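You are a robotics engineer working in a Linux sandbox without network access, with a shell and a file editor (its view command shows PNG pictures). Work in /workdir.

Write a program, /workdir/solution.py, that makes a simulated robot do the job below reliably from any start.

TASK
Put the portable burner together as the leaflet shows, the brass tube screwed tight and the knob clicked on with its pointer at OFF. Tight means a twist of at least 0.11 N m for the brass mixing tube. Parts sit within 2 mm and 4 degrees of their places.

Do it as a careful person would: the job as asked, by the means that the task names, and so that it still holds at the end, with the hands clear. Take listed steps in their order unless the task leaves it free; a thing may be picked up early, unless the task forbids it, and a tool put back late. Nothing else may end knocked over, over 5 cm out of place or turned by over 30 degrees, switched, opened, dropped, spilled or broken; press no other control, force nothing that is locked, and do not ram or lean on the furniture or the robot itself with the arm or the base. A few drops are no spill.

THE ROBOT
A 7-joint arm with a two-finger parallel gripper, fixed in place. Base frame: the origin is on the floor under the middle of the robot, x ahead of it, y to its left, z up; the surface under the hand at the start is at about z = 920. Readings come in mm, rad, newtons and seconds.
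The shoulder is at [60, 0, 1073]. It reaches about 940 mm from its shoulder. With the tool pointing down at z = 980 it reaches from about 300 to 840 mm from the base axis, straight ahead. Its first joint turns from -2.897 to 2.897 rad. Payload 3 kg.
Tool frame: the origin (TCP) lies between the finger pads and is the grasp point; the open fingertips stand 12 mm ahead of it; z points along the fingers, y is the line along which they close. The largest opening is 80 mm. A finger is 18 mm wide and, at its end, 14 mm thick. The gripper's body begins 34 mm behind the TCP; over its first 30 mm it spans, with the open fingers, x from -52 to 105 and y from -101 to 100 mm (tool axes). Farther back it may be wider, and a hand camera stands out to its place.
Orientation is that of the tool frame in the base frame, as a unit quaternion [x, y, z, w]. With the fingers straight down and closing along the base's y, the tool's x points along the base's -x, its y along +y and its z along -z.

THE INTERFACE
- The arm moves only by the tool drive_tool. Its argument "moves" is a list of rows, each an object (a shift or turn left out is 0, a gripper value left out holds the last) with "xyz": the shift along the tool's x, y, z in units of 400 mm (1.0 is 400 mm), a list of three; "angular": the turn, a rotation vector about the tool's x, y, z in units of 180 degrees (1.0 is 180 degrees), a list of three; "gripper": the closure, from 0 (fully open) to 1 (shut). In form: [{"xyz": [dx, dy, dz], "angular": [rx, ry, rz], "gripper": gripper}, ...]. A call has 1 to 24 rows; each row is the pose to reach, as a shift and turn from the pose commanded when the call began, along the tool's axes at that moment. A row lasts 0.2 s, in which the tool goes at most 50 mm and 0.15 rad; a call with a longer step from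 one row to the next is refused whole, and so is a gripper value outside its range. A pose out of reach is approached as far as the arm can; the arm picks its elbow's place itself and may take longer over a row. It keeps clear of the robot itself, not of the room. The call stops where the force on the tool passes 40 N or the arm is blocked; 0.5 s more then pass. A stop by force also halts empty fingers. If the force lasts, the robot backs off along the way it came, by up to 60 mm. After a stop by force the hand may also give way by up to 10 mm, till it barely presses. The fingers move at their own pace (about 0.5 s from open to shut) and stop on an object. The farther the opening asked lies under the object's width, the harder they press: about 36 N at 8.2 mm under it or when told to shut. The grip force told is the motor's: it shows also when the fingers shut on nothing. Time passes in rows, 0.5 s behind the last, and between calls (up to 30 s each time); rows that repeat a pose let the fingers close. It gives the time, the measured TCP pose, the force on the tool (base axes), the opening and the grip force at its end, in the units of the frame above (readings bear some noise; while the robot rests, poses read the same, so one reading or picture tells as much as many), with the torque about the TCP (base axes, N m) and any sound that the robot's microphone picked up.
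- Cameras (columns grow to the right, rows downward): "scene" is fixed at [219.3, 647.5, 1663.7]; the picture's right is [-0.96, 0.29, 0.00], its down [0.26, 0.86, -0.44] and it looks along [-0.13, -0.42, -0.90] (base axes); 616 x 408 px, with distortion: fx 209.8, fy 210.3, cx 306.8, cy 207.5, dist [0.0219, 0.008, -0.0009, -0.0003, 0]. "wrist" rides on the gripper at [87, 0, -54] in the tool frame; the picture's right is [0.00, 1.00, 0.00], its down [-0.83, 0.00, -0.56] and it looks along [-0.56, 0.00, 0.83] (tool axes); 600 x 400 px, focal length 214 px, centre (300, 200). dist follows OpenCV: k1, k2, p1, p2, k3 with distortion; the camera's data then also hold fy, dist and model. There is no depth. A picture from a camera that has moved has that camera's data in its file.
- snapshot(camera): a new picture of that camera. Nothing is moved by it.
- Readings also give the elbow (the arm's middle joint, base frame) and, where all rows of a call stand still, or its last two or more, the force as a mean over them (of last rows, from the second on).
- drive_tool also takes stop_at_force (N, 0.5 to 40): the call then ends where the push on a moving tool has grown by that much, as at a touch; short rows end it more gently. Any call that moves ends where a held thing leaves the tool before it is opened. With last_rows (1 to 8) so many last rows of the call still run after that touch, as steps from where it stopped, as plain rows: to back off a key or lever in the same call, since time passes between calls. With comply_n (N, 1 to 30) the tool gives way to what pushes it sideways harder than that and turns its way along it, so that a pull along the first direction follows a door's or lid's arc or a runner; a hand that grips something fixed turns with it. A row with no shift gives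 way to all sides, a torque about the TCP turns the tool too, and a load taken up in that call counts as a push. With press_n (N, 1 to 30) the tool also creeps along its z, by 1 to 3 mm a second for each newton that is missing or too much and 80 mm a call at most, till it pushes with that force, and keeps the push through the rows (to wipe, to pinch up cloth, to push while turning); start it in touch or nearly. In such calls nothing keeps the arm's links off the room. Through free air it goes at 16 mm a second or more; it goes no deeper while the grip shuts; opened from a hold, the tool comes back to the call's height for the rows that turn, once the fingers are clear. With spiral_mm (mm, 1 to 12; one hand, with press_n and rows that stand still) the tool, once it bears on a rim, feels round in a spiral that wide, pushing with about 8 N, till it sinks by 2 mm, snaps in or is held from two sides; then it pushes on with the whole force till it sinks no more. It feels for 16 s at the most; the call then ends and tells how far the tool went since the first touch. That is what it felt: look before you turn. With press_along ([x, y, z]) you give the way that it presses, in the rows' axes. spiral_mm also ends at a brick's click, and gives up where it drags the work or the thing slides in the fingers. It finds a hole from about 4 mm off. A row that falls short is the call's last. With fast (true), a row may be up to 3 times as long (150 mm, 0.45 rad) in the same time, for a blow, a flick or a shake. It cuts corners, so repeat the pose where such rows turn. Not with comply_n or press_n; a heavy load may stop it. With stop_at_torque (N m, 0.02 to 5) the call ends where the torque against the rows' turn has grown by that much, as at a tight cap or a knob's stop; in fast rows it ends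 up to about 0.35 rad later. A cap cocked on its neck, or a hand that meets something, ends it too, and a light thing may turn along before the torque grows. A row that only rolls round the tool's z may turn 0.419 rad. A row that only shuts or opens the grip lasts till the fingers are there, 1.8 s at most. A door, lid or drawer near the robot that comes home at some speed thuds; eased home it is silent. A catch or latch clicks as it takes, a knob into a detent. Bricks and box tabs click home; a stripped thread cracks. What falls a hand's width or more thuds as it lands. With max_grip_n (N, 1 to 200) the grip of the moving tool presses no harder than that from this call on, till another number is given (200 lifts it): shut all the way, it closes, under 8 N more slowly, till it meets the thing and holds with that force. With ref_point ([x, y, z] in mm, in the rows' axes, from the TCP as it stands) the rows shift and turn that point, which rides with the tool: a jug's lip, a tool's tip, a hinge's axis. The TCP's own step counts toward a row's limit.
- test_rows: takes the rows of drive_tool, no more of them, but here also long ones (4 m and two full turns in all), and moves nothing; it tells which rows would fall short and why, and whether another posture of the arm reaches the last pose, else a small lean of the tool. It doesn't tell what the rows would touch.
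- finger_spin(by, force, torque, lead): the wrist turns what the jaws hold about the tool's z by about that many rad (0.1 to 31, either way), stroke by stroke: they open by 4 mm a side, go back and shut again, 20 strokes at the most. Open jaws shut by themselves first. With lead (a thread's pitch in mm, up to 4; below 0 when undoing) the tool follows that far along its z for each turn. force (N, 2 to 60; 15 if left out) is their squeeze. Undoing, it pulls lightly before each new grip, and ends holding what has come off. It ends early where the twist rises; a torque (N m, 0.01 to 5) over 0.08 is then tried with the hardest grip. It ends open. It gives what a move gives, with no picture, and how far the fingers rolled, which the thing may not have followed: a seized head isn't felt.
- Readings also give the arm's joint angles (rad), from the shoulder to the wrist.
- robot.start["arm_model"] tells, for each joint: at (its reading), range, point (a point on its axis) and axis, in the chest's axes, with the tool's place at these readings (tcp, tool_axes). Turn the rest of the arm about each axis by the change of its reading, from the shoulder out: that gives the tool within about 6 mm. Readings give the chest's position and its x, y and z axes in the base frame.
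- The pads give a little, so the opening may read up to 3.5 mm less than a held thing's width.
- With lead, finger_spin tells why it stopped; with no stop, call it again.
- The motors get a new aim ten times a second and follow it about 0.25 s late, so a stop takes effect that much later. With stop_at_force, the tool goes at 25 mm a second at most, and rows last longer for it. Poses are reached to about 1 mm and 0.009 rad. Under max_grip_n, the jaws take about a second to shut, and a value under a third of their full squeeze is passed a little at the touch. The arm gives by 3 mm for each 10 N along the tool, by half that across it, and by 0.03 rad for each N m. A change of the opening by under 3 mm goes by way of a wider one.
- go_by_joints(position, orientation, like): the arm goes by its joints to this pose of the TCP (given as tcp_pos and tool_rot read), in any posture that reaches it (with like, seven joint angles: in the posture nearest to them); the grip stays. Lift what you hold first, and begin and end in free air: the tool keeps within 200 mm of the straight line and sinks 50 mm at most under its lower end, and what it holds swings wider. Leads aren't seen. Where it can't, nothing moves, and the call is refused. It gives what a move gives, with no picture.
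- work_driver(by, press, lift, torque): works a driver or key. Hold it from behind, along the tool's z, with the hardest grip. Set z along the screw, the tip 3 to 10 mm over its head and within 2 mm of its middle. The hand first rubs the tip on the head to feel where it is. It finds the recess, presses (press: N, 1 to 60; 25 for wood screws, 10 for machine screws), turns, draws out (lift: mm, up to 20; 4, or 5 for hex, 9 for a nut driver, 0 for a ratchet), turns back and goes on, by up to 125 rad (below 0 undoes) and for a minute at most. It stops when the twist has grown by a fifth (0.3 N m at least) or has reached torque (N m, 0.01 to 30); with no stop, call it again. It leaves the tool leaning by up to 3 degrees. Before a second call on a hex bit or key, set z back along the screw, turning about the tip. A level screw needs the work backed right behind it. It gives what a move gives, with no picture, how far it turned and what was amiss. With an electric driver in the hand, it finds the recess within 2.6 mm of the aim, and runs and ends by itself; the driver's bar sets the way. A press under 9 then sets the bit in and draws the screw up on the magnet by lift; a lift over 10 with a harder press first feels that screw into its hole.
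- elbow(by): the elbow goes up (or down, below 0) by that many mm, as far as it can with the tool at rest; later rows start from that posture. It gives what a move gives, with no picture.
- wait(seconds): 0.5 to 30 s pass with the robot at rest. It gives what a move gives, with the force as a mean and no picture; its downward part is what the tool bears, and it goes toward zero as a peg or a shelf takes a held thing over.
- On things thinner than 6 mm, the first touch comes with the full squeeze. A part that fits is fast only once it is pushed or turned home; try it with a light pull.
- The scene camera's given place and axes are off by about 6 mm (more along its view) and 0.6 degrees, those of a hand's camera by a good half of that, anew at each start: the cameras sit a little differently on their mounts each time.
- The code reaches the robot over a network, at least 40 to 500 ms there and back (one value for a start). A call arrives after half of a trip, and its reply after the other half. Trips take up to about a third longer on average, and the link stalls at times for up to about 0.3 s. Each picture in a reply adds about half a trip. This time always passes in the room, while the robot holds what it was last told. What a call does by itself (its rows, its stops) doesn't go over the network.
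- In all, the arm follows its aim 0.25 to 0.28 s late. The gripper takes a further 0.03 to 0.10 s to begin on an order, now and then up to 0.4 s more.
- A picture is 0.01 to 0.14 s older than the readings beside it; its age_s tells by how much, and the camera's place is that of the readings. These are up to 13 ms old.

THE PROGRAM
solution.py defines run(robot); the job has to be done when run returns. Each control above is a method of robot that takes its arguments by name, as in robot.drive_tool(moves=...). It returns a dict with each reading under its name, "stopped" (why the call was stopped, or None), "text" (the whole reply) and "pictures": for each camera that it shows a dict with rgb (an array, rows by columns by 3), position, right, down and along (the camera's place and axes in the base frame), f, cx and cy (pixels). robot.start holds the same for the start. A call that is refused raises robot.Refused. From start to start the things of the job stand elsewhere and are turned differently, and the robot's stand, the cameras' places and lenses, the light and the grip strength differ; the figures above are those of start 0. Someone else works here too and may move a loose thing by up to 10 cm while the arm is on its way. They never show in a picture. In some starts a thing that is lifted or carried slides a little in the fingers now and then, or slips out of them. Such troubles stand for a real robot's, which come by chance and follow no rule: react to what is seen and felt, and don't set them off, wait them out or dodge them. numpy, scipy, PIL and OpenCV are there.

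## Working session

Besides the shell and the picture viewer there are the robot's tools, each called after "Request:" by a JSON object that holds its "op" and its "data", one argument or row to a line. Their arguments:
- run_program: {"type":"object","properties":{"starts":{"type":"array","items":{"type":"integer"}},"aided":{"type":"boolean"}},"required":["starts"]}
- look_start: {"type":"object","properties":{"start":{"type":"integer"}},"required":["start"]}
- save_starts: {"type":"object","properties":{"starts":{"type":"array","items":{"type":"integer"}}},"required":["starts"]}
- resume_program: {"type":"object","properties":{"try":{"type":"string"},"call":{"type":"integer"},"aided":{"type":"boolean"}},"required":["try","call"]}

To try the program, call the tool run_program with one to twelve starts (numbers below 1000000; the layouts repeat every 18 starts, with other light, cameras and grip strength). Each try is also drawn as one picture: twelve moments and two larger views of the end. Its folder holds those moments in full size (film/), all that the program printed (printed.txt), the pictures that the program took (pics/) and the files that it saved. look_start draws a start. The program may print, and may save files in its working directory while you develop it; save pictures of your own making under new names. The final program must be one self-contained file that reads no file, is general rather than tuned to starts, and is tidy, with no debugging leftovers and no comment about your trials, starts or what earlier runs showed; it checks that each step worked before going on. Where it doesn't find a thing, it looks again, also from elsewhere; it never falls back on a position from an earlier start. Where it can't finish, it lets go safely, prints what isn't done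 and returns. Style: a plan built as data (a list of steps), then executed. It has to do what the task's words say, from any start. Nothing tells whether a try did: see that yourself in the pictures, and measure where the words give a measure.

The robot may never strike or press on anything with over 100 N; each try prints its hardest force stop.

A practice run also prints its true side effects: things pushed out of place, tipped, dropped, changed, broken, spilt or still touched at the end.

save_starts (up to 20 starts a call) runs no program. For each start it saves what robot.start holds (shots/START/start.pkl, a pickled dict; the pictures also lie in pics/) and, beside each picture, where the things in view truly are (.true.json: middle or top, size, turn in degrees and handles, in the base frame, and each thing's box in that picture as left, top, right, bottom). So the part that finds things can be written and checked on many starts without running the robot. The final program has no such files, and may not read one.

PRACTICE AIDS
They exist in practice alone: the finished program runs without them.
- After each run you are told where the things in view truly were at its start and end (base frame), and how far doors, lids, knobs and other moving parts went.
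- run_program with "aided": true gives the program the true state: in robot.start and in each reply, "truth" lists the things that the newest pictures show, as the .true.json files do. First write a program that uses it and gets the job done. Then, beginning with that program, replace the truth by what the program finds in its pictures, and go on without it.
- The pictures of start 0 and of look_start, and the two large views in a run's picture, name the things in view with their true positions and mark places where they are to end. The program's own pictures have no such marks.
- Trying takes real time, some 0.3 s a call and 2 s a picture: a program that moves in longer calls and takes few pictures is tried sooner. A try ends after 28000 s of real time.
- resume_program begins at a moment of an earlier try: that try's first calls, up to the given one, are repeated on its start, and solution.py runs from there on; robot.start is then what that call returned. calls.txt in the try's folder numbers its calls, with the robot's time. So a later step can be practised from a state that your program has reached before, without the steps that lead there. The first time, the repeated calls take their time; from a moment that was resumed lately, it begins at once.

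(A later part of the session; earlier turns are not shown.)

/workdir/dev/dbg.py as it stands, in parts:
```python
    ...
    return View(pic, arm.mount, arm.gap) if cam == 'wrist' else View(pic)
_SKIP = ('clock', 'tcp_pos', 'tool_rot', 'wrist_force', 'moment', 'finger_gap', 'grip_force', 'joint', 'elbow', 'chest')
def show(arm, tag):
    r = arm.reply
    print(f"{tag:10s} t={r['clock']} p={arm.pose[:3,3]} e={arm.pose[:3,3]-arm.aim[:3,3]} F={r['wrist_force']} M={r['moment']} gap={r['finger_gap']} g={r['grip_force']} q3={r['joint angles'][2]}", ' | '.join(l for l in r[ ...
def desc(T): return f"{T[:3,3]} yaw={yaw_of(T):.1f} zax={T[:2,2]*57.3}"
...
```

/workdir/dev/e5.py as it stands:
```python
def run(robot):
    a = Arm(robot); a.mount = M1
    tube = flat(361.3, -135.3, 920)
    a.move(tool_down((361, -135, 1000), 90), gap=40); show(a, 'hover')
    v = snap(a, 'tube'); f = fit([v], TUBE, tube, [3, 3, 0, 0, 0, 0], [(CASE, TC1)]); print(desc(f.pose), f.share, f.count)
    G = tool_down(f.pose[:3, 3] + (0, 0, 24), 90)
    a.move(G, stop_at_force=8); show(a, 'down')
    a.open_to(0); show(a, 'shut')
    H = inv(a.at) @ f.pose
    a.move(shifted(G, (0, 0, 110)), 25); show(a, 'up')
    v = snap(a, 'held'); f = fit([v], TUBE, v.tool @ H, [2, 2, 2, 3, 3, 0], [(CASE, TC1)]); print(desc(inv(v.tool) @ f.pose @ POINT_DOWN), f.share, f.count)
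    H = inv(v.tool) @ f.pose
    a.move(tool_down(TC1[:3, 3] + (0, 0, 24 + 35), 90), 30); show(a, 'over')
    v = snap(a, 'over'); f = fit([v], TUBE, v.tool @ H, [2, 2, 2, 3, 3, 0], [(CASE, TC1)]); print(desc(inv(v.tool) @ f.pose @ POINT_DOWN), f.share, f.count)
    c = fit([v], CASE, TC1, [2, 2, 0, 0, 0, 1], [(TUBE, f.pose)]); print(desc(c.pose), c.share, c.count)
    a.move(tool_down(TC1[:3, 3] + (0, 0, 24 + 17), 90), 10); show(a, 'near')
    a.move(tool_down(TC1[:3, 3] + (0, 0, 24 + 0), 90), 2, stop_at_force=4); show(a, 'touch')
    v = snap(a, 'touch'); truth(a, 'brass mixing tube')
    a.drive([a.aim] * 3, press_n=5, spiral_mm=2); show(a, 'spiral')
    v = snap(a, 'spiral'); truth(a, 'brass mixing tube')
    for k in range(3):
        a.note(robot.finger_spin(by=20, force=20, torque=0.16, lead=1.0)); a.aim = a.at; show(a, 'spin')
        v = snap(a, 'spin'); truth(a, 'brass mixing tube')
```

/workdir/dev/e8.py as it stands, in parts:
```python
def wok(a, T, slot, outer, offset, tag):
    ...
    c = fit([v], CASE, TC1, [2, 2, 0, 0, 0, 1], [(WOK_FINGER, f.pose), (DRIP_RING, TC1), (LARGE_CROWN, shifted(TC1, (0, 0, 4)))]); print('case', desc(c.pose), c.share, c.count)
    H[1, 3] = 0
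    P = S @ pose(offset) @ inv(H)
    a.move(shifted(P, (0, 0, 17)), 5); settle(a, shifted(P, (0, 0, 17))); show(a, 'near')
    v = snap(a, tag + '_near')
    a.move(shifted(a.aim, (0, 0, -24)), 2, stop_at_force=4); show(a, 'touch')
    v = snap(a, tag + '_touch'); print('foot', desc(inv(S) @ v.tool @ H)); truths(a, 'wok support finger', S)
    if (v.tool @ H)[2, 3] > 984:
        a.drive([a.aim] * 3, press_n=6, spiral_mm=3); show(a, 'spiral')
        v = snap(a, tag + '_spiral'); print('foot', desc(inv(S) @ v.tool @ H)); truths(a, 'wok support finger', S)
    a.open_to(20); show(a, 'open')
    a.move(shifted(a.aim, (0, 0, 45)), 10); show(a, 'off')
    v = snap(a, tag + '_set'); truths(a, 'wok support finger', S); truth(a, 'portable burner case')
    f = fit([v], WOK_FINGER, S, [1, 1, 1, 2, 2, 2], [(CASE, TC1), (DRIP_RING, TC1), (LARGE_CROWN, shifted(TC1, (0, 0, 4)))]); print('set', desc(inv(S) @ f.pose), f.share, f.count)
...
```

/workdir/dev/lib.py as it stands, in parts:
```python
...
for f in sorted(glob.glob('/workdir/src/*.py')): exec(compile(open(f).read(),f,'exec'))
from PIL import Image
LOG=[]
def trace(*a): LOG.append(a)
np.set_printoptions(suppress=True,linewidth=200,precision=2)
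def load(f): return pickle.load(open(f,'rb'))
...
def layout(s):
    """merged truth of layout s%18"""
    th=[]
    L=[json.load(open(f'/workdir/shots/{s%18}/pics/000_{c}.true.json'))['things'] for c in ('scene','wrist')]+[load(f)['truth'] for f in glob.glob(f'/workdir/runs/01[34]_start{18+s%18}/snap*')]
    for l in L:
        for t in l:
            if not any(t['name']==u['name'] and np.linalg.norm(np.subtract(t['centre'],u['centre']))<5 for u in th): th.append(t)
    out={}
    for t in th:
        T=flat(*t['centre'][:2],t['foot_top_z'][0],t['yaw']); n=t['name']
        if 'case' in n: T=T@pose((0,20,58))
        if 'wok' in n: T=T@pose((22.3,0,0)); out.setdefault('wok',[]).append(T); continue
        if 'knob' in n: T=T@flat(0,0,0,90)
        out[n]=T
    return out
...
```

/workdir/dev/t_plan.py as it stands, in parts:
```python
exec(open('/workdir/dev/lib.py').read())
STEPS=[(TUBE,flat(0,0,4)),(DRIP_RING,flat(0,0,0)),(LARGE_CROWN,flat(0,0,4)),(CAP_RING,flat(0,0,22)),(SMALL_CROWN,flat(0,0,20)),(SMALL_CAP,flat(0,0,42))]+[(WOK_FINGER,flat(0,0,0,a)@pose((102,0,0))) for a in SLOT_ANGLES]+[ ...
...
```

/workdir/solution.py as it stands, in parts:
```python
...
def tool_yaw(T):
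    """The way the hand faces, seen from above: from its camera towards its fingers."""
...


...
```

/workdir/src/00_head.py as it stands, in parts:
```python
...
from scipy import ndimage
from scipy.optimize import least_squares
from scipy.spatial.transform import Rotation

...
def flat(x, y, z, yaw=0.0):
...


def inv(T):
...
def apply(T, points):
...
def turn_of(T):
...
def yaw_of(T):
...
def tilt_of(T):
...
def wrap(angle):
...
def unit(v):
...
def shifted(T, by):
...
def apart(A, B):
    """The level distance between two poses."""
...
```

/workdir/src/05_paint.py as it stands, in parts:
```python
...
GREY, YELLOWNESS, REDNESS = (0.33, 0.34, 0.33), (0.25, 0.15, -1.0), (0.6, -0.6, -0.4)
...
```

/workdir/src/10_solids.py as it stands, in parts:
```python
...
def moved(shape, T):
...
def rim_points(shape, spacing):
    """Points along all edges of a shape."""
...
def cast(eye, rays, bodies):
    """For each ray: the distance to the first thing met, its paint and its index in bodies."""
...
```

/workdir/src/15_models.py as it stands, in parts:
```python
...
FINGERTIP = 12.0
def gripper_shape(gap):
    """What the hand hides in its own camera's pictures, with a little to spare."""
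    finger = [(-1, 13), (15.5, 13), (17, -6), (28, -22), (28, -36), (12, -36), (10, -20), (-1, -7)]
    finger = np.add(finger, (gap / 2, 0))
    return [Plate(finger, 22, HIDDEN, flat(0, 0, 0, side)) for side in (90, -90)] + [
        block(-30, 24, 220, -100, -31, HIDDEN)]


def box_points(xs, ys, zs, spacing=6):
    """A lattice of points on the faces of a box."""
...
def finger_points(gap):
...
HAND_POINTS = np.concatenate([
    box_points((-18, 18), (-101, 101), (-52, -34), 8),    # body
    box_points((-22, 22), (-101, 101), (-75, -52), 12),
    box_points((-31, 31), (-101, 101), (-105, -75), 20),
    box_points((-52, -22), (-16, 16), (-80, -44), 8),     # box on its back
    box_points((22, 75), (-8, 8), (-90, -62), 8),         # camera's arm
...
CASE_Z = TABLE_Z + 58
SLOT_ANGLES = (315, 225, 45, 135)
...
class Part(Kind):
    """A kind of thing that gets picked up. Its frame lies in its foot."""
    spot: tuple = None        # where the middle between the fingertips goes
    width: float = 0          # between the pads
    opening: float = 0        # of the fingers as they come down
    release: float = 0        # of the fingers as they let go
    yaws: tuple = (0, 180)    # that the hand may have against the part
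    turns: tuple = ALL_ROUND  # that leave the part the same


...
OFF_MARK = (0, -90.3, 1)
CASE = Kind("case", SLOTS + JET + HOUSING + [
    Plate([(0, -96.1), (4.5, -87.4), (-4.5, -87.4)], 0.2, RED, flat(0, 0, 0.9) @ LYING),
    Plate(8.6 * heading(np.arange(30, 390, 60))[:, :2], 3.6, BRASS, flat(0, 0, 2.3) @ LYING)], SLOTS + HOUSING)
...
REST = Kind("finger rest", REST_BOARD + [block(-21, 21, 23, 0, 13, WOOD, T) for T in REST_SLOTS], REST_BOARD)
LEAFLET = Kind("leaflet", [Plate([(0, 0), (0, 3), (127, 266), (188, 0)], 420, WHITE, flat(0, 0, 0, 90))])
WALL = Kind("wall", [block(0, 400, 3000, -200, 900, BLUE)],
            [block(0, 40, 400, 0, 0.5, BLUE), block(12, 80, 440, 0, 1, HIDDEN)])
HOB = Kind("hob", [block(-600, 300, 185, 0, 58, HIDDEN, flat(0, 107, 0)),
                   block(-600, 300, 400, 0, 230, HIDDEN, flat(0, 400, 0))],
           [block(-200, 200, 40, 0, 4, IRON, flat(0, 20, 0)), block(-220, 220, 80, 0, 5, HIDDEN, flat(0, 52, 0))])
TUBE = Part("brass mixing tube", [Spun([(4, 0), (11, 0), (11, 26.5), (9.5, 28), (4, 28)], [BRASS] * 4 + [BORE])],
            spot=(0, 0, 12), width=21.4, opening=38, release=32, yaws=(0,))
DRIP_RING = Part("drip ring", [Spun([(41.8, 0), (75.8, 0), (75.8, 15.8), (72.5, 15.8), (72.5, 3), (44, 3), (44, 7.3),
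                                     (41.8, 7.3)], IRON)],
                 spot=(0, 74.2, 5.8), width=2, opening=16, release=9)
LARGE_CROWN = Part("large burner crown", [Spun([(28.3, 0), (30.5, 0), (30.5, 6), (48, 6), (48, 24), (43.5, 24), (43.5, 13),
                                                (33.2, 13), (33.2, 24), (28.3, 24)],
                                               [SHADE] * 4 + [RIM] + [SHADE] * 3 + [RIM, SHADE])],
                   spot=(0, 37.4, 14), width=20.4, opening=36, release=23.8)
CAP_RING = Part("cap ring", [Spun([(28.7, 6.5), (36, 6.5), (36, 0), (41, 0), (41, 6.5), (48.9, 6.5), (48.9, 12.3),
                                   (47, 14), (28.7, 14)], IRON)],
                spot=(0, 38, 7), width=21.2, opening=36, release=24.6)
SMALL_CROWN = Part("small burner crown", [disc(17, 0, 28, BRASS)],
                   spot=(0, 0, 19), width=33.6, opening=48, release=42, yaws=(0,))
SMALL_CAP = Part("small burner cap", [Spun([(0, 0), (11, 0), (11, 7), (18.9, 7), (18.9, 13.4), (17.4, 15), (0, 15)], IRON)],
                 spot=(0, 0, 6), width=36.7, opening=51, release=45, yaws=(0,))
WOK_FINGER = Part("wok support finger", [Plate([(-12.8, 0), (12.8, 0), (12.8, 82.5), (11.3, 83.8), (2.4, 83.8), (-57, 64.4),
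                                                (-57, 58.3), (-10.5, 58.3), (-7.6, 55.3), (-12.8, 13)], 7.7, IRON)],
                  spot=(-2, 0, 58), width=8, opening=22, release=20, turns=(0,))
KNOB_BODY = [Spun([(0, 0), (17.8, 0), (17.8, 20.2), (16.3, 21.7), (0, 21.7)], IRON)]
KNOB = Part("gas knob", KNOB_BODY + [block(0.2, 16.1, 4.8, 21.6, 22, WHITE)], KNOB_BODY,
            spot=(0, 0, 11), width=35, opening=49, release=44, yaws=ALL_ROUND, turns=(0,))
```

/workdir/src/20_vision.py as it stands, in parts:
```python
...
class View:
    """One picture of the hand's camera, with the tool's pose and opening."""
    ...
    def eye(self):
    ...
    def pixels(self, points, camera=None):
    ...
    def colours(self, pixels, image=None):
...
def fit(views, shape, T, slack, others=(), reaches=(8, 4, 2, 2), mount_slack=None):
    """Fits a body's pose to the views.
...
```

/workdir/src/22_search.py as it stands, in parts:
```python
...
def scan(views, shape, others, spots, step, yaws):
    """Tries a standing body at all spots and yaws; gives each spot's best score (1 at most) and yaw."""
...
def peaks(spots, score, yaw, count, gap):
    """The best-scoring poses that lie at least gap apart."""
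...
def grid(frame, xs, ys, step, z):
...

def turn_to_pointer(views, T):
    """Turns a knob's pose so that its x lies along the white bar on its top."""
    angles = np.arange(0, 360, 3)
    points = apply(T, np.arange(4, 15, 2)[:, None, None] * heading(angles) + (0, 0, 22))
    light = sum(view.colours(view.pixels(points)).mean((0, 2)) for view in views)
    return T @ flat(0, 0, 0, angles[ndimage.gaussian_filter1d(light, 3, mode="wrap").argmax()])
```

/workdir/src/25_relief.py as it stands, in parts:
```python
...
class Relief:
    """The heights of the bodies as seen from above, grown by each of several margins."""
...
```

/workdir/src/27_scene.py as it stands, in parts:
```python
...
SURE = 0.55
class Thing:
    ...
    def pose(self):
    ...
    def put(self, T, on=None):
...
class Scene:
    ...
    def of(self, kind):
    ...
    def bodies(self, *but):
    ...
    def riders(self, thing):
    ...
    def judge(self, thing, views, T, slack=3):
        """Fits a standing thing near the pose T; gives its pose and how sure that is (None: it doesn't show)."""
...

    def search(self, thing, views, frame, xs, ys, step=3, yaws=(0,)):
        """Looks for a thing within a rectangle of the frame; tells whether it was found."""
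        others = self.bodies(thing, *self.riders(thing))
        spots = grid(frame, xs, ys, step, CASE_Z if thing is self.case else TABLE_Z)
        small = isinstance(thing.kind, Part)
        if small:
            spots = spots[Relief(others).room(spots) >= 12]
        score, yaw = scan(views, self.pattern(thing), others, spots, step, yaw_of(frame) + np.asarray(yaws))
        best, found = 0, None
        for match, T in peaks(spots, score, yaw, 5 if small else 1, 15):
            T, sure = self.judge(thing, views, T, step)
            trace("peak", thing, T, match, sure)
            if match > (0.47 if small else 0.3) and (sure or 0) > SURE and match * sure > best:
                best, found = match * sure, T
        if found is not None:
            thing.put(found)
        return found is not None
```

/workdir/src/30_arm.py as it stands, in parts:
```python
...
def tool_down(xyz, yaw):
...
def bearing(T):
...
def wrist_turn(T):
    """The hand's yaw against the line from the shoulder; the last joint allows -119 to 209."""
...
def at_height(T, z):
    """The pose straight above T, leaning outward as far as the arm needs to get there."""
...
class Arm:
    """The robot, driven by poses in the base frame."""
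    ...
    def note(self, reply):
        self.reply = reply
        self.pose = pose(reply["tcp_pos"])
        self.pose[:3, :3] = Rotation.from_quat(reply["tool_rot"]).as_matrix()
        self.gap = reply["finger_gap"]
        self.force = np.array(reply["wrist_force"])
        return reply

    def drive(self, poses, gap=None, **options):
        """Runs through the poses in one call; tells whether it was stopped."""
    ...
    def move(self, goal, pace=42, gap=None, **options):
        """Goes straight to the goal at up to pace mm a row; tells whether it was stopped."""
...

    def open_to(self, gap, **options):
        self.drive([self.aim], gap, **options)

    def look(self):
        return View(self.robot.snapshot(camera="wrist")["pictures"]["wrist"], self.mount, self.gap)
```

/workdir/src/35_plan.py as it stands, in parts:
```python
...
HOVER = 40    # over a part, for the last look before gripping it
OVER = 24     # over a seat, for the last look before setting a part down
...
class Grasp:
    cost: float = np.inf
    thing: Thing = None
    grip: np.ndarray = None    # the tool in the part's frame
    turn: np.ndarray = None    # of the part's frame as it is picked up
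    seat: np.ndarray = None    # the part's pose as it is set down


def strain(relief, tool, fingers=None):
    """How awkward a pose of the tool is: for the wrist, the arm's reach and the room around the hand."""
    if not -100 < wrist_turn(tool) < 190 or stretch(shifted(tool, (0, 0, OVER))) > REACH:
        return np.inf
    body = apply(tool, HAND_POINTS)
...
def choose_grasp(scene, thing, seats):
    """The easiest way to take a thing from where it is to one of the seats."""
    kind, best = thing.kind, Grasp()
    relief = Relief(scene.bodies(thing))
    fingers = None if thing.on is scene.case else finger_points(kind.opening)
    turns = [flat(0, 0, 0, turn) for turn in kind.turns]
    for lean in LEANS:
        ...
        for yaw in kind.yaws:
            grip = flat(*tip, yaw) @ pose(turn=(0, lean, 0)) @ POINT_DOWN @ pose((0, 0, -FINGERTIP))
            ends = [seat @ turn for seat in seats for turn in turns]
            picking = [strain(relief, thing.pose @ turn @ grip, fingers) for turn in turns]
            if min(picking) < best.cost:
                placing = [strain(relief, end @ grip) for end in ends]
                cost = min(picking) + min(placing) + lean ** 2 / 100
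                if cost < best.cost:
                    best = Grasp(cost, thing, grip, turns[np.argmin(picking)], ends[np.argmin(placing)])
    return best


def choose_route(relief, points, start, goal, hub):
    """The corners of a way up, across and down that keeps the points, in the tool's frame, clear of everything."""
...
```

```bash
cd /workdir; python3 - <<'E'
import re
def sub(f,a,b,n=1):
    s=open(f).read(); assert a in s,(f,a); open(f,'w').write(s.replace(a,b) if n==0 else s.replace(a,b,n))
sub('src/00_head.py','from scipy.optimize import least_squares\n','')
sub('dev/lib.py','from PIL import Image\n','from PIL import Image\nfrom scipy.optimize import least_squares\n')
sub('src/27_scene.py','            trace("peak", thing, T, match, sure)\n','')
f='src/15_models.py'
sub(f,'release: float = 0        # of the fingers as they let go','release: float = 0        # by how much they open to let go')
sub(f,'opening=38, release=32','opening=38, release=10')
sub(f,'spot=(0, 74.2, 5.8), width=2, opening=16, release=9','spot=(0, 73.8, 5.8), width=2, opening=16, release=7')
sub(f,'spot=(0, 37.4, 14), width=20.4, opening=36, release=23.8','spot=(0, 37.6, 14), width=20.4, opening=36, release=3.4')
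sub(f,'spot=(0, 38, 7), width=21.2, opening=36, release=24.6','spot=(0, 38.2, 7), width=21.2, opening=36, release=3.4')
sub(f,'opening=48, release=42','opening=48, release=8')
sub(f,'opening=51, release=45','opening=51, release=8')
sub(f,'opening=22, release=20','opening=22, release=12')
sub(f,'opening=49, release=44','opening=49, release=9')
f='src/30_arm.py'
sub(f,'''    def open_to(self, gap, **options):
        self.drive([self.aim], gap, **options)

    def look(self):
        return View(self.robot.snapshot(camera="wrist")["pictures"]["wrist"], self.mount, self.gap)
''','''    def lift(self, by, pace=42, **options):
        return self.move(shifted(self.aim, (0, 0, by)), pace, **options)

    def settle(self, goal):
        """Makes up for what the arm still lacks of a pose that it has nearly reached."""
        for _ in range(3):
            way, turn = goal[:3, 3] - self.pose[:3, 3], turn_of(goal @ inv(self.pose))
            if np.linalg.norm(way * (1, 1, 0.4)) < 0.4 and np.linalg.norm(turn) < 0.5:
                break
            aim = pose(turn=turn) @ self.aim
            aim[:3, 3] = self.aim[:3, 3] + way
            self.move(aim, 10)

    def open_to(self, gap):
        self.drive([self.aim], gap)

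    def call(self, control, **arguments):
        """Uses one of the robot's own controls; gives its reply as text."""
        reply = self.note(getattr(self.robot, control)(**arguments))
        self.aim = self.pose
        return reply["text"]

    def look(self):
        view = View(self.robot.snapshot(camera="wrist")["pictures"]["wrist"], self.mount, self.gap)
        self.pose = view.tool
        return view
''')
E
cat > src/45_steps.py <<'E'
# ---------------------------------------------------------------- the plan

@dataclass
class Step:
    part: Part
    seat: np.ndarray       # in the case's frame
    fastening: str = None  # the method of Job that makes the part fast
    proud: float = 0       # how far over its seat the part rests till it is made fast


PLAN = [
    Step(TUBE, flat(0, 0, 4), "screw_tight", 4),
    Step(DRIP_RING, flat(0, 0, 0)),
    Step(LARGE_CROWN, flat(0, 0, 4)),
    Step(CAP_RING, flat(0, 0, 22)),
    Step(SMALL_CROWN, flat(0, 0, 20)),
    Step(SMALL_CAP, flat(0, 0, 42)),
    *(Step(WOK_FINGER, flat(0, 0, 0, angle) @ pose((102, 0, 0))) for angle in SLOT_ANGLES),
    Step(KNOB, flat(0, -118, 2, 90), "click_on", 12),
]

# Where the hand looks from: x and y in the case's frame, the height, and the yaw against the case's y.
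OUTLOOKS = {"left": (-400, -110, 1230, 0), "middle": (0, -110, 1230, 0),
            "right": (210, -110, 1230, 0), "side": (130, 30, 1200, -60)}
CLOSE_LOOKS = [(0, 0, 1090, yaw) for yaw in (-55, 55, 165)]

# What is looked for first in which pictures: within which x and y of the case's frame, how finely, at which yaws.
LEFT, RIGHT = ("left",), ("right", "side")
SEARCHES = [
    (WALL, RIGHT, (330, 620), (0, 0), 4, range(-16, 17, 2)),
    (LEAFLET, RIGHT, (40, 340), (100, 420), 8, range(-32, 33, 4)),
    (REST, RIGHT, (130, 440), (-180, 300), 8, range(-90, 90, 8)),
    (HOB, LEFT, (-440, -440), (-20, 320), 4, range(-16, 17, 2)),
    *((part, LEFT, (-780, -130), (-280, 160), 3, (0,)) for part in (DRIP_RING, LARGE_CROWN, CAP_RING)),
    *((part, RIGHT, (-60, 500), (-280, 340), 3, (0,)) for part in (SMALL_CROWN, TUBE, KNOB, SMALL_CAP)),
]


E
cat > src/50_job.py <<'E'
# ---------------------------------------------------------------- doing the job

ATTEMPTS = 5
NEAR = 17     # over a seat, where a part is still clear of it


class Setback(Exception):
    """Something went wrong that another attempt may put right."""


class Job:
    def __init__(self, robot):
        self.arm, self.scene = Arm(robot), Scene()
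        self.case = self.scene.case
        self.fitted = []
        self.hold_error = np.eye(4)

    # ------------------------------------------------------------ getting about

    @property
    def held(self):
        return next(iter(self.scene.riders(self.arm)), None)

    def outlook(self, x, y, z, yaw):
        return tool_down(apply(self.case.pose, (x, y, z - CASE_Z)), yaw_of(self.case.pose) + 90 + yaw)

    def go(self, goal, *pace, **options):
        if self.arm.move(goal, *pace, **options):
            raise Setback(self.arm.reply["stopped"])

    def travel(self, goal, gap=None):
        """Goes up, across and down to the goal, clear of everything; the fingers open to gap on the way across."""
        arm, held = self.arm, self.held
        points = [HAND_POINTS, finger_points(arm.gap), finger_points(gap or arm.gap)]
        if held:
            points.append(apply(held.place, rim_points(held.kind.shape, 8)))
        hub = self.outlook(*OUTLOOKS["middle"])
        route = choose_route(Relief(self.scene.bodies(held)), np.concatenate(points), arm.pose, goal, hub)
        if route is None:
            raise Setback("there is no free way")
        for k, corner in enumerate(route):
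            if not np.allclose(corner, arm.aim, atol=0.02) and (k or corner[2, 3] > arm.pose[2, 3] + 2):
                self.go(corner, gap=gap if k else None)
        if abs(arm.reply["joint angles"][2]) > 0.7 and goal[2, 3] > 1080:
            arm.call("elbow", by=150)

    # ------------------------------------------------------------ finding things

    def survey(self):
        arm, scene = self.arm, self.scene
        views = [View(arm.reply["pictures"]["wrist"], arm.mount, arm.gap)]
        if not self.find_case(views, flat(*arm.pose[:3, 3]), (-250, 450), (-480, 480)):
            raise Setback("the case is not in sight")
        views = {}
        for name, outlook in [*OUTLOOKS.items(), *enumerate(CLOSE_LOOKS)]:
            self.go(self.outlook(*outlook))
            views[name] = arm.look()
        found = fit([views[name] for name in ("middle", *range(len(CLOSE_LOOKS)))], CASE.shape, self.case.pose,
                    [6, 6, 0, 0, 0, 3], (), (10, 6, 4, 3, 2, 2), [3, 3, 4, 0.5, 0.5, 0.5])
        if found.share < 0.7:
            raise Setback("the case doesn't fit its pictures")
        self.case.put(found.pose)
        arm.mount = arm.mount @ found.mount
        for view in views.values():
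            view.camera = view.given @ arm.mount
        for kind, names, *where in SEARCHES:
            scene.search(scene.of(kind)[0], [views[name] for name in names], self.case.pose, *where)

    def find_case(self, views, frame, xs, ys):
        """Finds the case by its four slots, and its front by the red mark at OFF."""
        spots = grid(frame, xs, ys, 8, CASE_Z)
        score, yaw = scan(views, CASE.pattern, (), spots, 8, np.arange(0, 90, 6) if 0 else np.arange(0, 360, 6))
        for _, T in peaks(spots, score, yaw, 1, 15):
            fits = [fit(views, CASE.shape, T @ flat(0, 0, 0, turn), [8, 8, 0, 0, 0, 4]) for turn in (0, 90, 180, 270)]
            marks = [apply(f.pose, np.add(OFF_MARK, box_points((-3, 3), (-3, 3), (0, 0), 2))) for f in fits]
            red = [max((view.colours(view.pixels(mark)) @ REDNESS).max() for view in views) for mark in marks]
            found = fits[np.argmax(red)]
            if found.share > 0.4:
                self.case.put(found.pose)
                return True
        return False

    def looks_at(self, place):
        """Pictures of a place from several sides, taken one by one as they are needed."""
        relief, views = Relief(self.scene.bodies(self.held)), []
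        inward = unit((self.outlook(*OUTLOOKS["middle"]) - place)[:3, 3] * (1, 1, 0))
        for turn in (0, 70, -70):
            spots = [flat(*place[:2, 3], 1190) @ pose(by * inward) for by in range(40, 400, 40)]
            tools = [tool_down(spot[:3, 3], bearing(spot) + turn) for spot in spots]
            self.travel(min(tools, key=lambda T: strain(relief, T) + apart(T, place) / 100))
            views.append(self.arm.look())
            yield views

    def find(self, thing):
        """Looks for a thing around its last place."""
        last = thing.pose
        for views in self.looks_at(last):
            step, yaws = (3, (0,)) if isinstance(thing.kind, Part) else (8, range(-48, 49, 6))
            if self.scene.search(thing, views, last, (-140, 140), (-140, 140), step, yaws):
                return
        raise Setback(f"the {thing.kind.name} is not to be seen")

    def doubts(self, view, place):
        """The loose things near a place that don't show in a view where they were."""
        loose = [thing for thing in self.scene.things if thing.known and thing.on is None
                 and thing.kind not in (WALL, HOB, LEAFLET) and apart(thing.pose, place) < 220]
        judged = [(thing, *self.scene.judge(thing, [view], thing.pose)) for thing in loose]
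        return [thing for thing, T, sure in judged if sure is not None and (sure < SURE or apart(T, thing.pose) > 6)]

    # ------------------------------------------------------------ picking up

    def approach(self, things, seats):
        """Goes over the easiest of the things to take to one of the seats; gives the grasp and a picture."""
        checked = []
        while True:
            grasp = min((choose_grasp(self.scene, thing, seats()) for thing in things), key=lambda grasp: grasp.cost)
            if grasp.thing is None:
                raise Setback("there is no room for the hand")
            self.travel(at_height(grasp.tool, 1110), grasp.thing.kind.opening)
            view = self.arm.look()
            doubtful = [thing for thing in self.doubts(view, grasp.tool) if thing not in checked]
            if not doubtful:
                return grasp, view
            for thing in doubtful:
                self.find(thing)
            checked += doubtful

    def pick_up(self, things, seats):
        arm = self.arm
        grasp, view = self.approach(things, seats)
        thing, kind = grasp.thing, grasp.thing.kind
        self.go(shifted(grasp.tool, (0, 0, HOVER)))
        T, sure = self.scene.judge(thing, [view, arm.look()] if kind is WOK_FINGER else [arm.look()], thing.pose)
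        if (sure or 0) < (0.3 if kind is WOK_FINGER else SURE):
            raise Setback("it is not where it was")
        thing.put(T, thing.on)
        self.go(shifted(grasp.tool, (0, 0, HOVER - 20)), 12)
        self.go(grasp.tool, 6, stop_at_force=6)
        arm.settle(grasp.tool)
        arm.open_to(0)
        if abs(arm.gap - kind.width) > min(2.5, 0.7 * kind.width):
            arm.open_to(kind.opening)
            raise Setback("the fingers didn't close on it")
        view = arm.look()
        off = inv(arm.pose) @ grasp.tool
        thing.place, thing.on = pose(off[:3, 3] * (1, 0, 1), turn_of(off) * (0, 1, 0)) @ inv(grasp.grip), arm
        self.hold_error = self.see_hold(view, np.eye(4)).pose
        self.go(shifted(arm.aim, (0, 0, 20)), 10)
        return grasp

    def see_hold(self, view, guess):
        """How far the held part seems to lie from where it is thought to be, in the tool's frame."""
        held = self.held
        found = fit([view], moved(held.kind.shape, held.place), view.tool @ guess, [3, 0.5, 3, 0.5, 5, 0.5],
                    self.scene.bodies(held))
        found.pose = inv(view.tool) @ found.pose
        return found

    def check_hold(self, view):
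        """Follows the held part if it has slid in the fingers."""
        held = self.held
        if abs(self.arm.gap - held.kind.width) > min(2.5, 0.7 * held.kind.width):
            raise Setback("it has slipped from the fingers")
        slide = self.see_hold(view, self.hold_error).pose @ inv(self.hold_error)
        if np.linalg.norm(slide[:3, 3]) > 1.2 or np.linalg.norm(turn_of(slide)) > 2.5:
            held.place = pose(slide[:3, 3] * (1, 0, 1), turn_of(slide) * (0, 1, 0)) @ held.place

    # ------------------------------------------------------------ setting down

    def check_case(self, view):
        T, sure = self.scene.judge(self.case, [view], self.case.pose)
        if (sure or 0) < SURE:
            self.find(self.case)
            return False
        self.case.put(T)
        return True

    def tool_for(self, seat, height=0):
        """The tool's pose that has the held part at a height over a seat in the case's frame."""
        return shifted(self.case.pose @ seat @ inv(self.held.place), (0, 0, height))

    def miss(self, seat):
        """How far the held part's foot is from a seat, along the base's axes."""
        return (self.held.pose - self.case.pose @ seat)[:3, 3]

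    def press(self, rows, force, **options):
        down = self.arm.aim[:3, :3].T @ (0, 0, -1)
        self.arm.drive([self.arm.aim] * rows, press_n=force, press_along=down.tolist(), **options)

    def bring_over(self, seat):
        for _ in range(3):
            self.travel(self.tool_for(seat, OVER + 10))
            view = self.arm.look()
            self.check_hold(view)
            if self.check_case(view):
                return
        raise Setback("the case doesn't show clearly")

    def set_down(self, seat, proud):
        """Lowers the held part into its seat by feel."""
        arm = self.arm
        for _ in range(3):
            self.bring_over(seat)
            if arm.move(self.tool_for(seat, NEAR), 6, stop_at_force=4):
                continue
            arm.settle(self.tool_for(seat, NEAR))
            arm.lift(-NEAR - 5, 2, stop_at_force=4)
            self.check_hold(arm.look())
            if self.miss(seat)[2] > proud + 1.5:
                self.press(3, 6, spiral_mm=3)
                self.check_hold(arm.look())
            if self.miss(seat)[2] < proud + 1.5:
                return
            self.go(shifted(arm.aim, (0, 0, NEAR)), 6)
        raise Setback("it doesn't go into its place")

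    def centre(self, seat):
        """Shifts the held part to the middle of the play that it has in its seat."""
        for _ in range(3):
            off = self.miss(seat) * (1, 1, 0)
            if np.linalg.norm(off) < 0.7:
                break
            self.arm.move(shifted(self.arm.aim, (0, 0, 2.5) - off), 2, stop_at_force=5)
            self.arm.lift(-5, 1.5, stop_at_force=3)
            self.arm.look()

    def let_go(self):
        held = self.held
        self.arm.open_to(self.arm.gap + held.kind.release)
        held.put(held.pose, self.case)

    def screw_tight(self, seat):
        """Stands the hand upright over the tube and spins it down its thread."""
        arm, tube = self.arm, self.held
        self.let_go()
        spot = apply(self.case.pose @ seat, np.add(TUBE.spot, (0, 0, FINGERTIP + 4)))
        upright = tool_down(spot, bearing(self.case.pose) + 45)
        self.go(upright, 10)
        arm.settle(upright)
        for _ in range(3):
            if "rose to the torque" in arm.call("finger_spin", by=22, force=20, torque=0.16, lead=1.0):
                break
        else:
            raise Setback("it doesn't get tight")
        if arm.pose[2, 3] > spot[2] - 2.5:
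            raise Setback("it is stuck high on its thread")

    def click_on(self, seat):
        """Presses the knob home and tries it with a light pull."""
        arm = self.arm
        for force, options in ((11, {}), (8, {"spiral_mm": 3}), (16, {})):
            self.press(3 if options else 10, force, **options)
            self.check_hold(arm.look())
            if self.miss(seat)[2] < 1.5:
                break
        else:
            raise Setback("it doesn't click on")
        arm.lift(force * 0.3 + 1, 1)
        if not arm.lift(6, 1, stop_at_force=3):
            raise Setback("it comes off again")
        self.let_go()

    def fit_part(self, step):
        things = [thing for thing in self.scene.of(step.part) if thing not in self.fitted]
        grasp = self.pick_up(things, lambda: [self.case.pose @ step.seat])
        seat = step.seat @ grasp.seat_turn
        self.set_down(seat, step.proud)
        if step.fastening:
            getattr(self, step.fastening)(seat)
        else:
            self.centre(seat)
            self.let_go()
        grasp.thing.put(self.case.pose @ step.seat, self.case)
        self.go(shifted(self.arm.aim, (0, 0, OVER + 10)), 10)
        self.check_seat(grasp.thing, [self.arm.look()])
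        self.fitted.append(grasp.thing)

    def check_seat(self, thing, views):
        fit(views, thing.kind.shape, thing.pose, [2, 2, 0.5, 1, 1, 0 if len(thing.kind.turns) > 1 else 3],
            self.scene.bodies(thing))

    def recover(self):
        held = self.held
        if held:
            raise Setback("it is still held")
        self.arm.lift(HOVER, 10, stop_at_force=10)

    def carry_out(self, step):
        for _ in range(ATTEMPTS):
            try:
                return self.fit_part(step)
            except Setback as setback:
                print(f"{step.part.name}: {setback}")
                self.recover()
        raise Setback("too many attempts")


def run(robot):
    job, todo = Job(robot), list(PLAN)
    try:
        job.survey()
        while todo:
            job.carry_out(todo[0])
            todo.pop(0)
        job.travel(job.outlook(*OUTLOOKS["middle"]))
        job.arm.look()
        print("The burner is put together.")
    except Setback as setback:
        print(f"Stopped: {setback}. Not fitted: " + ", ".join(step.part.name for step in todo))
E
python3 - <<'E'
def sub(f,a,b,n=1):
    s=open(f).read(); assert a in s,(f,a); open(f,'w').write(s.replace(a,b,n))
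f='/workdir/src/35_plan.py'
sub(f,'''    grip: np.ndarray = None    # the tool in the part's frame
    turn: np.ndarray = None    # of the part's frame as it is picked up
    seat: np.ndarray = None    # the part's pose as it is set down
''','''    grip: np.ndarray = None       # the tool in the part's frame
    turn: np.ndarray = None       # of the part's frame as it is picked up
    seat: np.ndarray = None       # where the part goes
    seat_turn: np.ndarray = None  # of the part's frame as it is set down

    @property
    def tool(self):
        return self.thing.pose @ self.turn @ self.grip
''')
sub(f,'''            ends = [seat @ turn for seat in seats for turn in turns]
''','''            ends = [(seat, turn) for seat in seats for turn in turns]
''')
sub(f,"placing = [strain(relief, end @ grip) for end in ends]","placing = [strain(relief, seat @ turn @ grip) for seat, turn in ends]")
sub(f,"turns[np.argmin(picking)], ends[np.argmin(placing)])","turns[np.argmin(picking)], *ends[np.argmin(placing)])")
E
grep -n "quadrant\|OFF_MARK" -r dev/*.py | head; ls dev/*.pkl | head -3; history | tail -1
```

```text
dev/cal.pkl
dev/scene18.pkl
dev/scene19.pkl
```

```bash
cd /workdir; df -h /workdir | tail -1; sed -i 's/np.arange(0, 90, 6) if 0 else np.arange(0, 360, 6)/np.arange(0, 90, 6)/' src/50_job.py
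cat > dev/log.py <<'E'


# ---- development layer
import pickle as _pk, time as _time, traceback as _tb, sys as _sys
np.set_printoptions(suppress=True, linewidth=250, precision=1)
_F = open('log.txt', 'w', buffering=1)
_S = {'n': 0, 'job': None, 'truth': None}
_SKIP = ('clock', 'tcp_pos', 'tool_rot', 'wrist_force', 'moment', 'finger_gap', 'grip_force', 'joint', 'elbow', 'chest', 'mean force')
def _log(*a): print(*a, file=_F)
def _who():
    f = _sys._getframe(2); out = []
    while f and len(out) < 3:
        if f.f_code.co_name not in ('go', 'move', 'drive', 'w', '<listcomp>', '<genexpr>', 'lift', 'call') and not f.f_code.co_name.startswith('_'): out.append(f.f_code.co_name)
        f = f.f_back
    return '<'.join(out[:2])
def _d(T): return f"{T[:3,3]} r{turn_of(T)}"
def _true(t):
    T = flat(*t['centre'][:2], t['foot_top_z'][0], t['yaw']); n = t['name']
    if 'case' in n: T = T @ pose((0, 20, 58))
    if 'wok' in n and t['tilt'] < 20: T = T @ pose((22.3, 0, 0))
    if 'knob' in n: T = T @ flat(0, 0, 0, 90)
    return T
def _near(thing, T):
    c = [t for t in _S['truth'] or [] if t['name'] == thing.kind.name or 'case' in t['name'] and thing.kind is CASE]
    if not c: return ''
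    t = min(c, key=lambda t: apart(_true(t), T))
    return f" TRUE-me {(_true(t) - T)[:3,3]} yaw {wrap(yaw_of(_true(t)) - yaw_of(T)):.0f} tilt {t['tilt']}"
class _Robot:
    def __init__(s, r): s.r = r; s.start = r.start; s.Refused = r.Refused
    def __getattr__(s, name):
        def w(**k):
            rep = getattr(s.r, name)(**k); _S['n'] += 1
            if name == 'snapshot':
                _S['truth'] = rep.get('truth'); j = _S['job']; pic = dict(rep['pictures'][k['camera']]); pic['rgb'] = cv2.imencode('.png', np.asarray(pic['rgb']))[1]
                th = j.scene.things
                _pk.dump({'pic': pic, 'mount': j.arm.mount, 'gap': j.arm.gap, 'truth': rep.get('truth'), 'hold_error': j.hold_error,
                          'things': [(t.place, th.index(t.on) if isinstance(t.on, Thing) else None if t.on is None else 'arm') for t in th]}, open(f"snap_{_S['n']:03d}_{_who().replace('<', '-')}.pkl", 'wb'))
                _log(f"{_S['n']:3d} look {_who()}")
                seen = _S.setdefault('seen', {})
                for i, t in enumerate(rep.get('truth') or []):
                    if 'wok' in t['name'] and t['tilt'] < 5: continue
                    old = seen.get(t['name']); seen[t['name']] = t
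                    if old and not (j.held and j.held.kind.name == t['name']) and (np.linalg.norm(np.subtract(old['centre'], t['centre'])) > 4 or abs(old['tilt'] - t['tilt']) > 4): _log('    MOVED', t['name'], old['centre'], '->', t['centre'], 'yaw', old['yaw'], t['yaw'], 'tilt', t['tilt'])
            else:
                o = {a: b for a, b in k.items() if a not in ('moves', 'press_along')}
                _log(f"{_S['n']:3d} {rep['clock']:6.1f} {name[:6]} {_who()} n{len(k.get('moves', []))} {o or ''} p={np.array(rep['tcp_pos'])} F={np.array(rep['wrist_force'])} gap={rep['finger_gap']} q3={rep['joint angles'][2]:.1f}", ' | '.join(l[:110] for l in rep['text'].split('\n') if not l.startswith(_SKIP)))
            return rep
        return w
def _wrap(cls, name, after):
    old = getattr(cls, name)
    def w(s, *a, **k):
        r = old(s, *a, **k); after(s, r, *a, **k); return r
    setattr(cls, name, w)
_wrap(Scene, 'judge', lambda s, r, thing, views, T, *a: _log(f"    judge {thing.kind.name} {r[0][:2,3]} moved {apart(r[0], T):.1f} sure {r[1] if r[1] is None else round(r[1], 2)}{_near(thing, r[0])}") if 'search' not in _who() else None)
_wrap(Scene, 'search', lambda s, r, thing, *a, **k: _log(f"    search {thing.kind.name} {r}" + (f" {thing.pose[:2,3]}{_near(thing, thing.pose)}" if r else '')))
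_wrap(Job, 'see_hold', lambda s, r, view, guess: _log(f"    hold {_d(r.pose)} share {r.share:.2f}/{r.count}{_near(s.held, s.held.pose)} trueInTool {[(inv(view.tool) @ _true(t))[:3,3] for t in _S['truth'] or [] if t['name'] == s.held.kind.name and apart(_true(t), view.tool) < 90][:1]} me {s.held.place[:3,3]}"))
_wrap(Job, 'miss', lambda s, r, seat: _log(f"    miss {r} turn {turn_of(s.held.pose @ inv(s.case.pose @ seat))}"))
_wrap(Job, 'approach', lambda s, r, *a: _log(f"    grasp cost {r[0].cost:.1f} lean {180 - tilt_of(r[0].tool):.0f} wrist {wrist_turn(r[0].tool):.0f}"))
_wrap(Job, '__init__', lambda s, r, *a: _S.update(job=s))
_wrap(Setback, '__init__', lambda s, r, *a: _log('SETBACK', a))
def _cs(s, r, thing, views):
    f = fit(views, thing.kind.shape, thing.pose, [2, 2, 0.5, 1, 1, 0 if len(thing.kind.turns) > 1 else 3], s.scene.bodies(thing))
    _log(f"    SEATED {thing.kind.name} {_d(inv(thing.pose) @ f.pose)} share {f.share:.2f}/{f.count}{_near(thing, thing.pose)} cpu {_time.process_time():.0f}")
_wrap(Job, 'check_seat', _cs)
_co = Job.carry_out
def _carry(s, step): _log('=====', step.part.name); return _co(s, step)
Job.carry_out = _carry
_run = run
def run(robot):
    try: _run(_Robot(robot))
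    except Exception: _log(_tb.format_exc()); print(_tb.format_exc()[-600:])
E
cat >> dev/lib.py <<'E'
def ld(f):
    d=load(f); d['pic']['rgb']=cv2.imdecode(d['pic']['rgb'],1); d['view']=View(d['pic'],d['mount'],d['gap']) if d['pic']['rgb'].shape[1]==600 else None
    S=Scene(); arm=type('A',(),{})(); arm.pose=d['view'].tool if d['view'] else None
    for t,(p,on) in zip(S.things,d['things']): t.place=p; t.on=None if on is None else arm if on=='arm' else S.things[on]
    d['scene']=S; d['arm']=arm; return d
def sn(run,n): return ld(glob.glob(f'/workdir/runs/{run}*/snap_{n:03d}_*')[0])
E
cat > /tmp/t.py <<'E'
exec(open('/workdir/dev/lib.py').read())
def job(s):
    st=load(f'/workdir/shots/{s}/start.pkl'); j=Job(type('R',(),{'start':st})()); t0=time.time()
    ok=j.find_case([View(st['pictures']['wrist'],np.eye(4),80)],flat(*j.arm.pose[:3,3]),(-250,450),(-480,480))
    L=layout(s)['portable burner case']
    return s,ok,ok and (round(apart(L,j.case.pose),1),round(wrap(yaw_of(L)-yaw_of(j.case.pose)),1)),round(time.time()-t0)
from multiprocessing import Pool
with Pool(2) as p:
    for r in p.imap(job,range(18)): print(*r,flush=True)
E
OMP_NUM_THREADS=1 python3 /tmp/t.py
```

```text
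/dev/vda        252G  1.9G   80G   3% /
0 True (np.float64(1.6), np.float64(0.0)) 11
1 True (np.float64(2.5), np.float64(-0.7)) 10
2 True (np.float64(4.7), np.float64(0.2)) 10
3 True (np.float64(6.5), np.float64(0.0)) 11
4 True (np.float64(3.5), np.float64(0.1)) 10
5 True (np.float64(9.9), np.float64(0.2)) 10
6 True (np.float64(6.0), np.float64(0.3)) 9
7 True (np.float64(3.5), np.float64(0.2)) 8
8 True (np.float64(1.7), np.float64(-0.2)) 11
9 True (np.float64(5.3), np.float64(0.4)) 10
10 True (np.float64(1.3), np.float64(-0.6)) 11
11 True (np.float64(3.1), np.float64(0.3)) 11
12 True (np.float64(1.7), np.float64(0.3)) 10
13 True (np.float64(5.1), np.float64(-179.2)) 11
14 True (np.float64(4.8), np.float64(0.2)) 9
15 True (np.float64(5.4), np.float64(-90.4)) 10
16 True (np.float64(7.5), np.float64(-0.6)) 11
17 True (np.float64(6.0), np.float64(0.4)) 11
```

```bash
cd /workdir; cat > /tmp/t.py <<'E'
exec(open('/workdir/dev/lib.py').read())
def job(s):
    st=load(f'/workdir/shots/{s}/start.pkl') if s<18 else None
    v=View(st['pictures']['wrist'],np.eye(4),80) if s<18 else survey(s)['start']
    L=layout(s)['portable burner case']
    out=[]
    for turn in (0,90,180,270):
        f=fit([v],CASE.shape,L@flat(2,-2,0,turn),[8,8,0,0,0,4])
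        pts=apply(f.pose,np.add(OFF_MARK,box_points((-8,8),(-8,8),(0,0),2)))
        c=np.log(v.colours(v.pixels(pts))+20); r=c[:,0]-c[:,1]
        far=cast(v.eye,unit(pts-v.eye),v.own)[0]
        out.append(f"{f.share:.2f}/{f.count:3d} red {r.max()-np.median(r):.2f} hid {np.isfinite(far).mean():.1f}")
    return s,' | '.join(out)
from multiprocessing import Pool
with Pool(2) as p:
    for r in p.imap(job,range(36)): print(*r,flush=True)
E
OMP_NUM_THREADS=1 python3 /tmp/t.py
```

```text
0 0.74/298 red 0.63 hid 0.0 | 0.69/302 red 0.01 hid 0.0 | 0.74/293 red 0.01 hid 0.0 | 0.70/300 red 0.00 hid 0.0
1 0.96/297 red 0.64 hid 0.0 | 0.90/297 red 0.01 hid 0.0 | 0.92/295 red 0.01 hid 0.0 | 0.91/294 red 0.01 hid 0.0
2 0.98/279 red 0.74 hid 0.0 | 0.91/285 red 0.01 hid 0.0 | 0.94/273 red 0.01 hid 0.0 | 0.93/280 red 0.01 hid 0.0
3 0.75/155 red 0.63 hid 0.0 | 0.71/157 red 0.00 hid 0.0 | 0.75/150 red 0.01 hid 0.0 | 0.76/147 red 0.01 hid 0.0
4 0.99/284 red 0.86 hid 0.0 | 0.92/288 red 0.01 hid 0.0 | 0.95/278 red 0.01 hid 0.0 | 0.91/293 red 0.01 hid 0.0
5 0.79/163 red 0.33 hid 0.0 | 0.74/163 red 0.01 hid 0.0 | 0.75/165 red 0.05 hid 1.0 | 0.75/163 red 0.01 hid 0.0
6 0.89/280 red 0.85 hid 0.0 | 0.86/279 red 0.01 hid 0.0 | 0.86/274 red 0.01 hid 0.2 | 0.84/284 red 0.01 hid 0.0
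7 0.92/291 red 0.36 hid 0.0 | 0.87/292 red 0.01 hid 0.0 | 0.89/287 red 0.01 hid 0.0 | 0.88/290 red 0.01 hid 0.0
8 0.48/297 red 0.71 hid 0.0 | 0.50/300 red 0.01 hid 0.0 | 0.49/291 red 0.01 hid 0.0 | 0.50/297 red 0.01 hid 0.0
9 0.82/292 red 0.43 hid 0.0 | 0.75/291 red 0.01 hid 0.0 | 0.73/291 red 0.02 hid 0.0 | 0.75/290 red 0.01 hid 0.0
10 0.97/240 red 0.63 hid 0.0 | 0.96/226 red 0.02 hid 0.1 | 0.96/232 red 0.01 hid 0.0 | 0.91/229 red 0.01 hid 0.0
11 0.86/265 red 0.39 hid 0.0 | 0.80/266 red 0.01 hid 0.0 | 0.82/260 red 0.00 hid 0.0 | 0.82/258 red 0.01 hid 0.0
12 0.85/300 red 0.75 hid 0.0 | 0.82/290 red 0.01 hid 0.0 | 0.82/297 red 0.01 hid 0.0 | 0.80/296 red 0.01 hid 0.0
13 0.77/121 red 0.22 hid 0.0 | 0.77/111 red 0.01 hid 0.7 | 0.70/125 red 0.02 hid 1.0 | 0.73/120 red 0.00 hid 0.0
14 0.88/268 red 0.55 hid 0.0 | 0.81/269 red 0.01 hid 0.0 | 0.84/261 red 0.01 hid 0.0 | 0.83/264 red 0.01 hid 0.0
15 0.83/ 82 red 0.00 hid 0.0 | 0.80/ 91 red 0.01 hid 0.0 | 0.85/ 86 red 0.00 hid 0.0 | 0.85/ 86 red 0.00 hid 0.0
16 0.83/273 red 0.66 hid 0.0 | 0.78/282 red 0.01 hid 0.0 | 0.79/270 red 0.01 hid 0.0 | 0.77/283 red 0.01 hid 0.0
17 0.94/268 red 1.03 hid 0.0 | 0.90/260 red 0.01 hid 0.0 | 0.89/267 red 0.01 hid 0.0 | 0.88/265 red 0.01 hid 0.0
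18 0.94/266 red 0.69 hid 0.0 | 0.88/266 red 0.01 hid 0.0 | 0.89/261 red 0.00 hid 0.0 | 0.89/262 red 0.01 hid 0.0
19 0.65/300 red 0.87 hid 0.0 | 0.64/290 red 0.02 hid 0.0 | 0.62/294 red 0.01 hid 0.0 | 0.61/288 red 0.02 hid 0.0
20 0.92/280 red 0.69 hid 0.0 | 0.89/281 red 0.02 hid 0.0 | 0.91/276 red 0.01 hid 1.0 | 0.87/282 red 0.01 hid 0.0
21 0.89/296 red 0.55 hid 0.0 | 0.84/298 red 0.01 hid 0.0 | 0.85/288 red 0.01 hid 0.0 | 0.82/302 red 0.01 hid 0.0
22 0.95/296 red 0.81 hid 0.0 | 0.89/297 red 0.01 hid 0.0 | 0.92/290 red 0.01 hid 0.0 | 0.89/295 red 0.01 hid 0.0
23 0.83/295 red 0.53 hid 0.0 | 0.79/289 red 0.01 hid 0.0 | 0.79/291 red 0.01 hid 0.0 | 0.79/289 red 0.01 hid 0.0
24 0.63/268 red 0.51 hid 0.0 | 0.57/267 red 0.01 hid 0.0 | 0.61/262 red 0.01 hid 0.0 | 0.58/262 red 0.01 hid 0.0
25 0.66/289 red 0.63 hid 0.0 | 0.60/290 red 0.01 hid 0.0 | 0.60/291 red 0.01 hid 0.0 | 0.59/293 red 0.01 hid 0.0
26 0.90/295 red 0.77 hid 0.0 | 0.87/291 red 0.01 hid 0.0 | 0.88/283 red 0.01 hid 0.0 | 0.85/297 red 0.01 hid 0.0
27 0.85/273 red 0.62 hid 0.0 | 0.81/262 red 0.00 hid 0.0 | 0.81/268 red 0.01 hid 0.0 | 0.82/263 red 0.00 hid 0.0
28 0.90/295 red 0.89 hid 0.0 | 0.84/299 red 0.01 hid 0.0 | 0.86/293 red 0.01 hid 0.0 | 0.83/303 red 0.01 hid 0.0
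29 0.92/280 red 0.80 hid 0.0 | 0.89/280 red 0.02 hid 0.0 | 0.89/280 red 0.01 hid 0.0 | 0.88/282 red 0.01 hid 0.0
30 0.95/238 red 0.41 hid 0.0 | 0.95/249 red 0.02 hid 0.0 | 0.95/249 red 0.01 hid 0.0 | 0.94/246 red 0.01 hid 0.0
31 0.89/219 red 0.50 hid 0.0 | 0.80/198 red 0.00 hid 0.0 | 0.84/216 red 0.01 hid 0.0 | 0.84/212 red 0.01 hid 0.0
32 0.95/297 red 1.05 hid 0.0 | 0.89/299 red 0.02 hid 0.0 | 0.90/291 red 0.02 hid 0.0 | 0.88/303 red 0.01 hid 0.0
33 0.95/297 red 0.69 hid 0.0 | 0.90/291 red 0.01 hid 0.0 | 0.91/295 red 0.01 hid 0.0 | 0.90/291 red 0.01 hid 0.0
34 0.73/302 red 0.73 hid 0.0 | 0.68/296 red 0.01 hid 0.0 | 0.69/295 red 0.01 hid 0.0 | 0.67/301 red 0.01 hid 0.0
35 0.79/279 red 0.96 hid 0.0 | 0.77/281 red 0.02 hid 0.0 | 0.77/273 red 0.01 hid 0.0 | 0.75/285 red 0.01 hid 0.0
```

```bash
cd /workdir; python3 - <<'E'
def sub(f,a,b,n=1):
    s=open(f).read(); assert a in s,(f,a); open(f,'w').write(s.replace(a,b,n))
sub('src/22_search.py','def turn_to_pointer(views, T):','''def turn_to_mark(views, T):
    """Of the four ways that the case may stand on its slots, the one with the red mark at OFF; None if it is hidden."""
    poses = [T @ flat(0, 0, 0, turn) for turn in (0, 90, 180, 270)]
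    patch = np.add(OFF_MARK, box_points((-8, 8), (-8, 8), (0, 0), 2))
    red = np.array([[np.log(view.colours(view.pixels(apply(T, patch))) + 20) @ (1, -1, 0) for view in views] for T in poses])
    red = (red.max(2) - np.median(red, 2)).max(1)
    return poses[red.argmax()] if red.max() > 0.15 + np.median(red) else None


def turn_to_pointer(views, T):''')
s=open('src/50_job.py').read()
a=s.index('    def survey(self):'); b=s.index('        views = {}\n')
s=s[:a]+'''    def sight_case(self):
        """Finds the case by its four slots, and its front by the red mark."""
        arm, start = self.arm, self.arm.pose
        view = View(arm.reply["pictures"]["wrist"], arm.mount, arm.gap)
        for turn in (0, 45, -45, 90):
            goal = tool_down(start[:3, 3] + (0, 0, 80), tool_yaw(start) + turn)
            if self.scene.search(self.case, [view], flat(*start[:3, 3]), (-250, 450), (-480, 480), 8, range(0, 90, 6), 0.35):
                T = turn_to_mark([view], self.case.pose)
                if T is not None:
                    return self.case.put(T)
                goal = tool_down((*apply(self.case.pose, (0, 0, 0))[:2] - (110, 0), start[2, 3]), turn)
            self.go(goal)
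            view = arm.look()
        raise Setback("the case is not in sight")

    def survey(self):
        arm, scene = self.arm, self.scene
        self.sight_case()
'''+s[b:]
a=s.index('    def find_case('); b=s.index('    def looks_at(')
s=s[:a]+s[b:]
open('src/50_job.py','w').write(s)
sub('src/27_scene.py','step=3, yaws=(0,)):','step=3, yaws=(0,), least=SURE):')
sub('src/27_scene.py','(sure or 0) > SURE and','(sure or 0) > least and')
E
cat > /tmp/t.py <<'E'
exec(open('/workdir/dev/lib.py').read())
def job(s):
    st=load(f'/workdir/shots/{s}/start.pkl'); j=Job(type('R',(),{'start':st})()); t0=time.time()
    try: j.sight_case()
    except AttributeError: print('moves')
    L=layout(s)['portable burner case']
    return s,j.case.known and f"{apart(L,j.case.pose):.1f} {wrap(yaw_of(L)-yaw_of(j.case.pose)):.1f}",round(time.time()-t0)
from multiprocessing import Pool
with Pool(2) as p:
    for r in p.imap(job,[3,5,8,13,15,0]): print(*r,flush=True)
E
OMP_NUM_THREADS=1 python3 /tmp/t.py; cat > dev/mk.sh <<'E'
#!/bin/bash
cd /workdir; cat src/*.py dev/log.py "$@" > solution.py; python3 -m pyflakes solution.py 2>/dev/null; python3 -c "import ast;ast.parse(open('solution.py').read())"
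E
chmod +x dev/mk.sh; dev/mk.sh; (for i in $(seq 1 12); do sleep 20; top -bn1 | head -12 | tail -7; done > /tmp/top.txt &)
```

```text
3 6.8 0.2 8
5 9.9 0.2 9
8 1.8 -0.3 11
13 5.1 0.8 8
15 5.4 -90.4 9
0 1.6 0.1 9
moves
```

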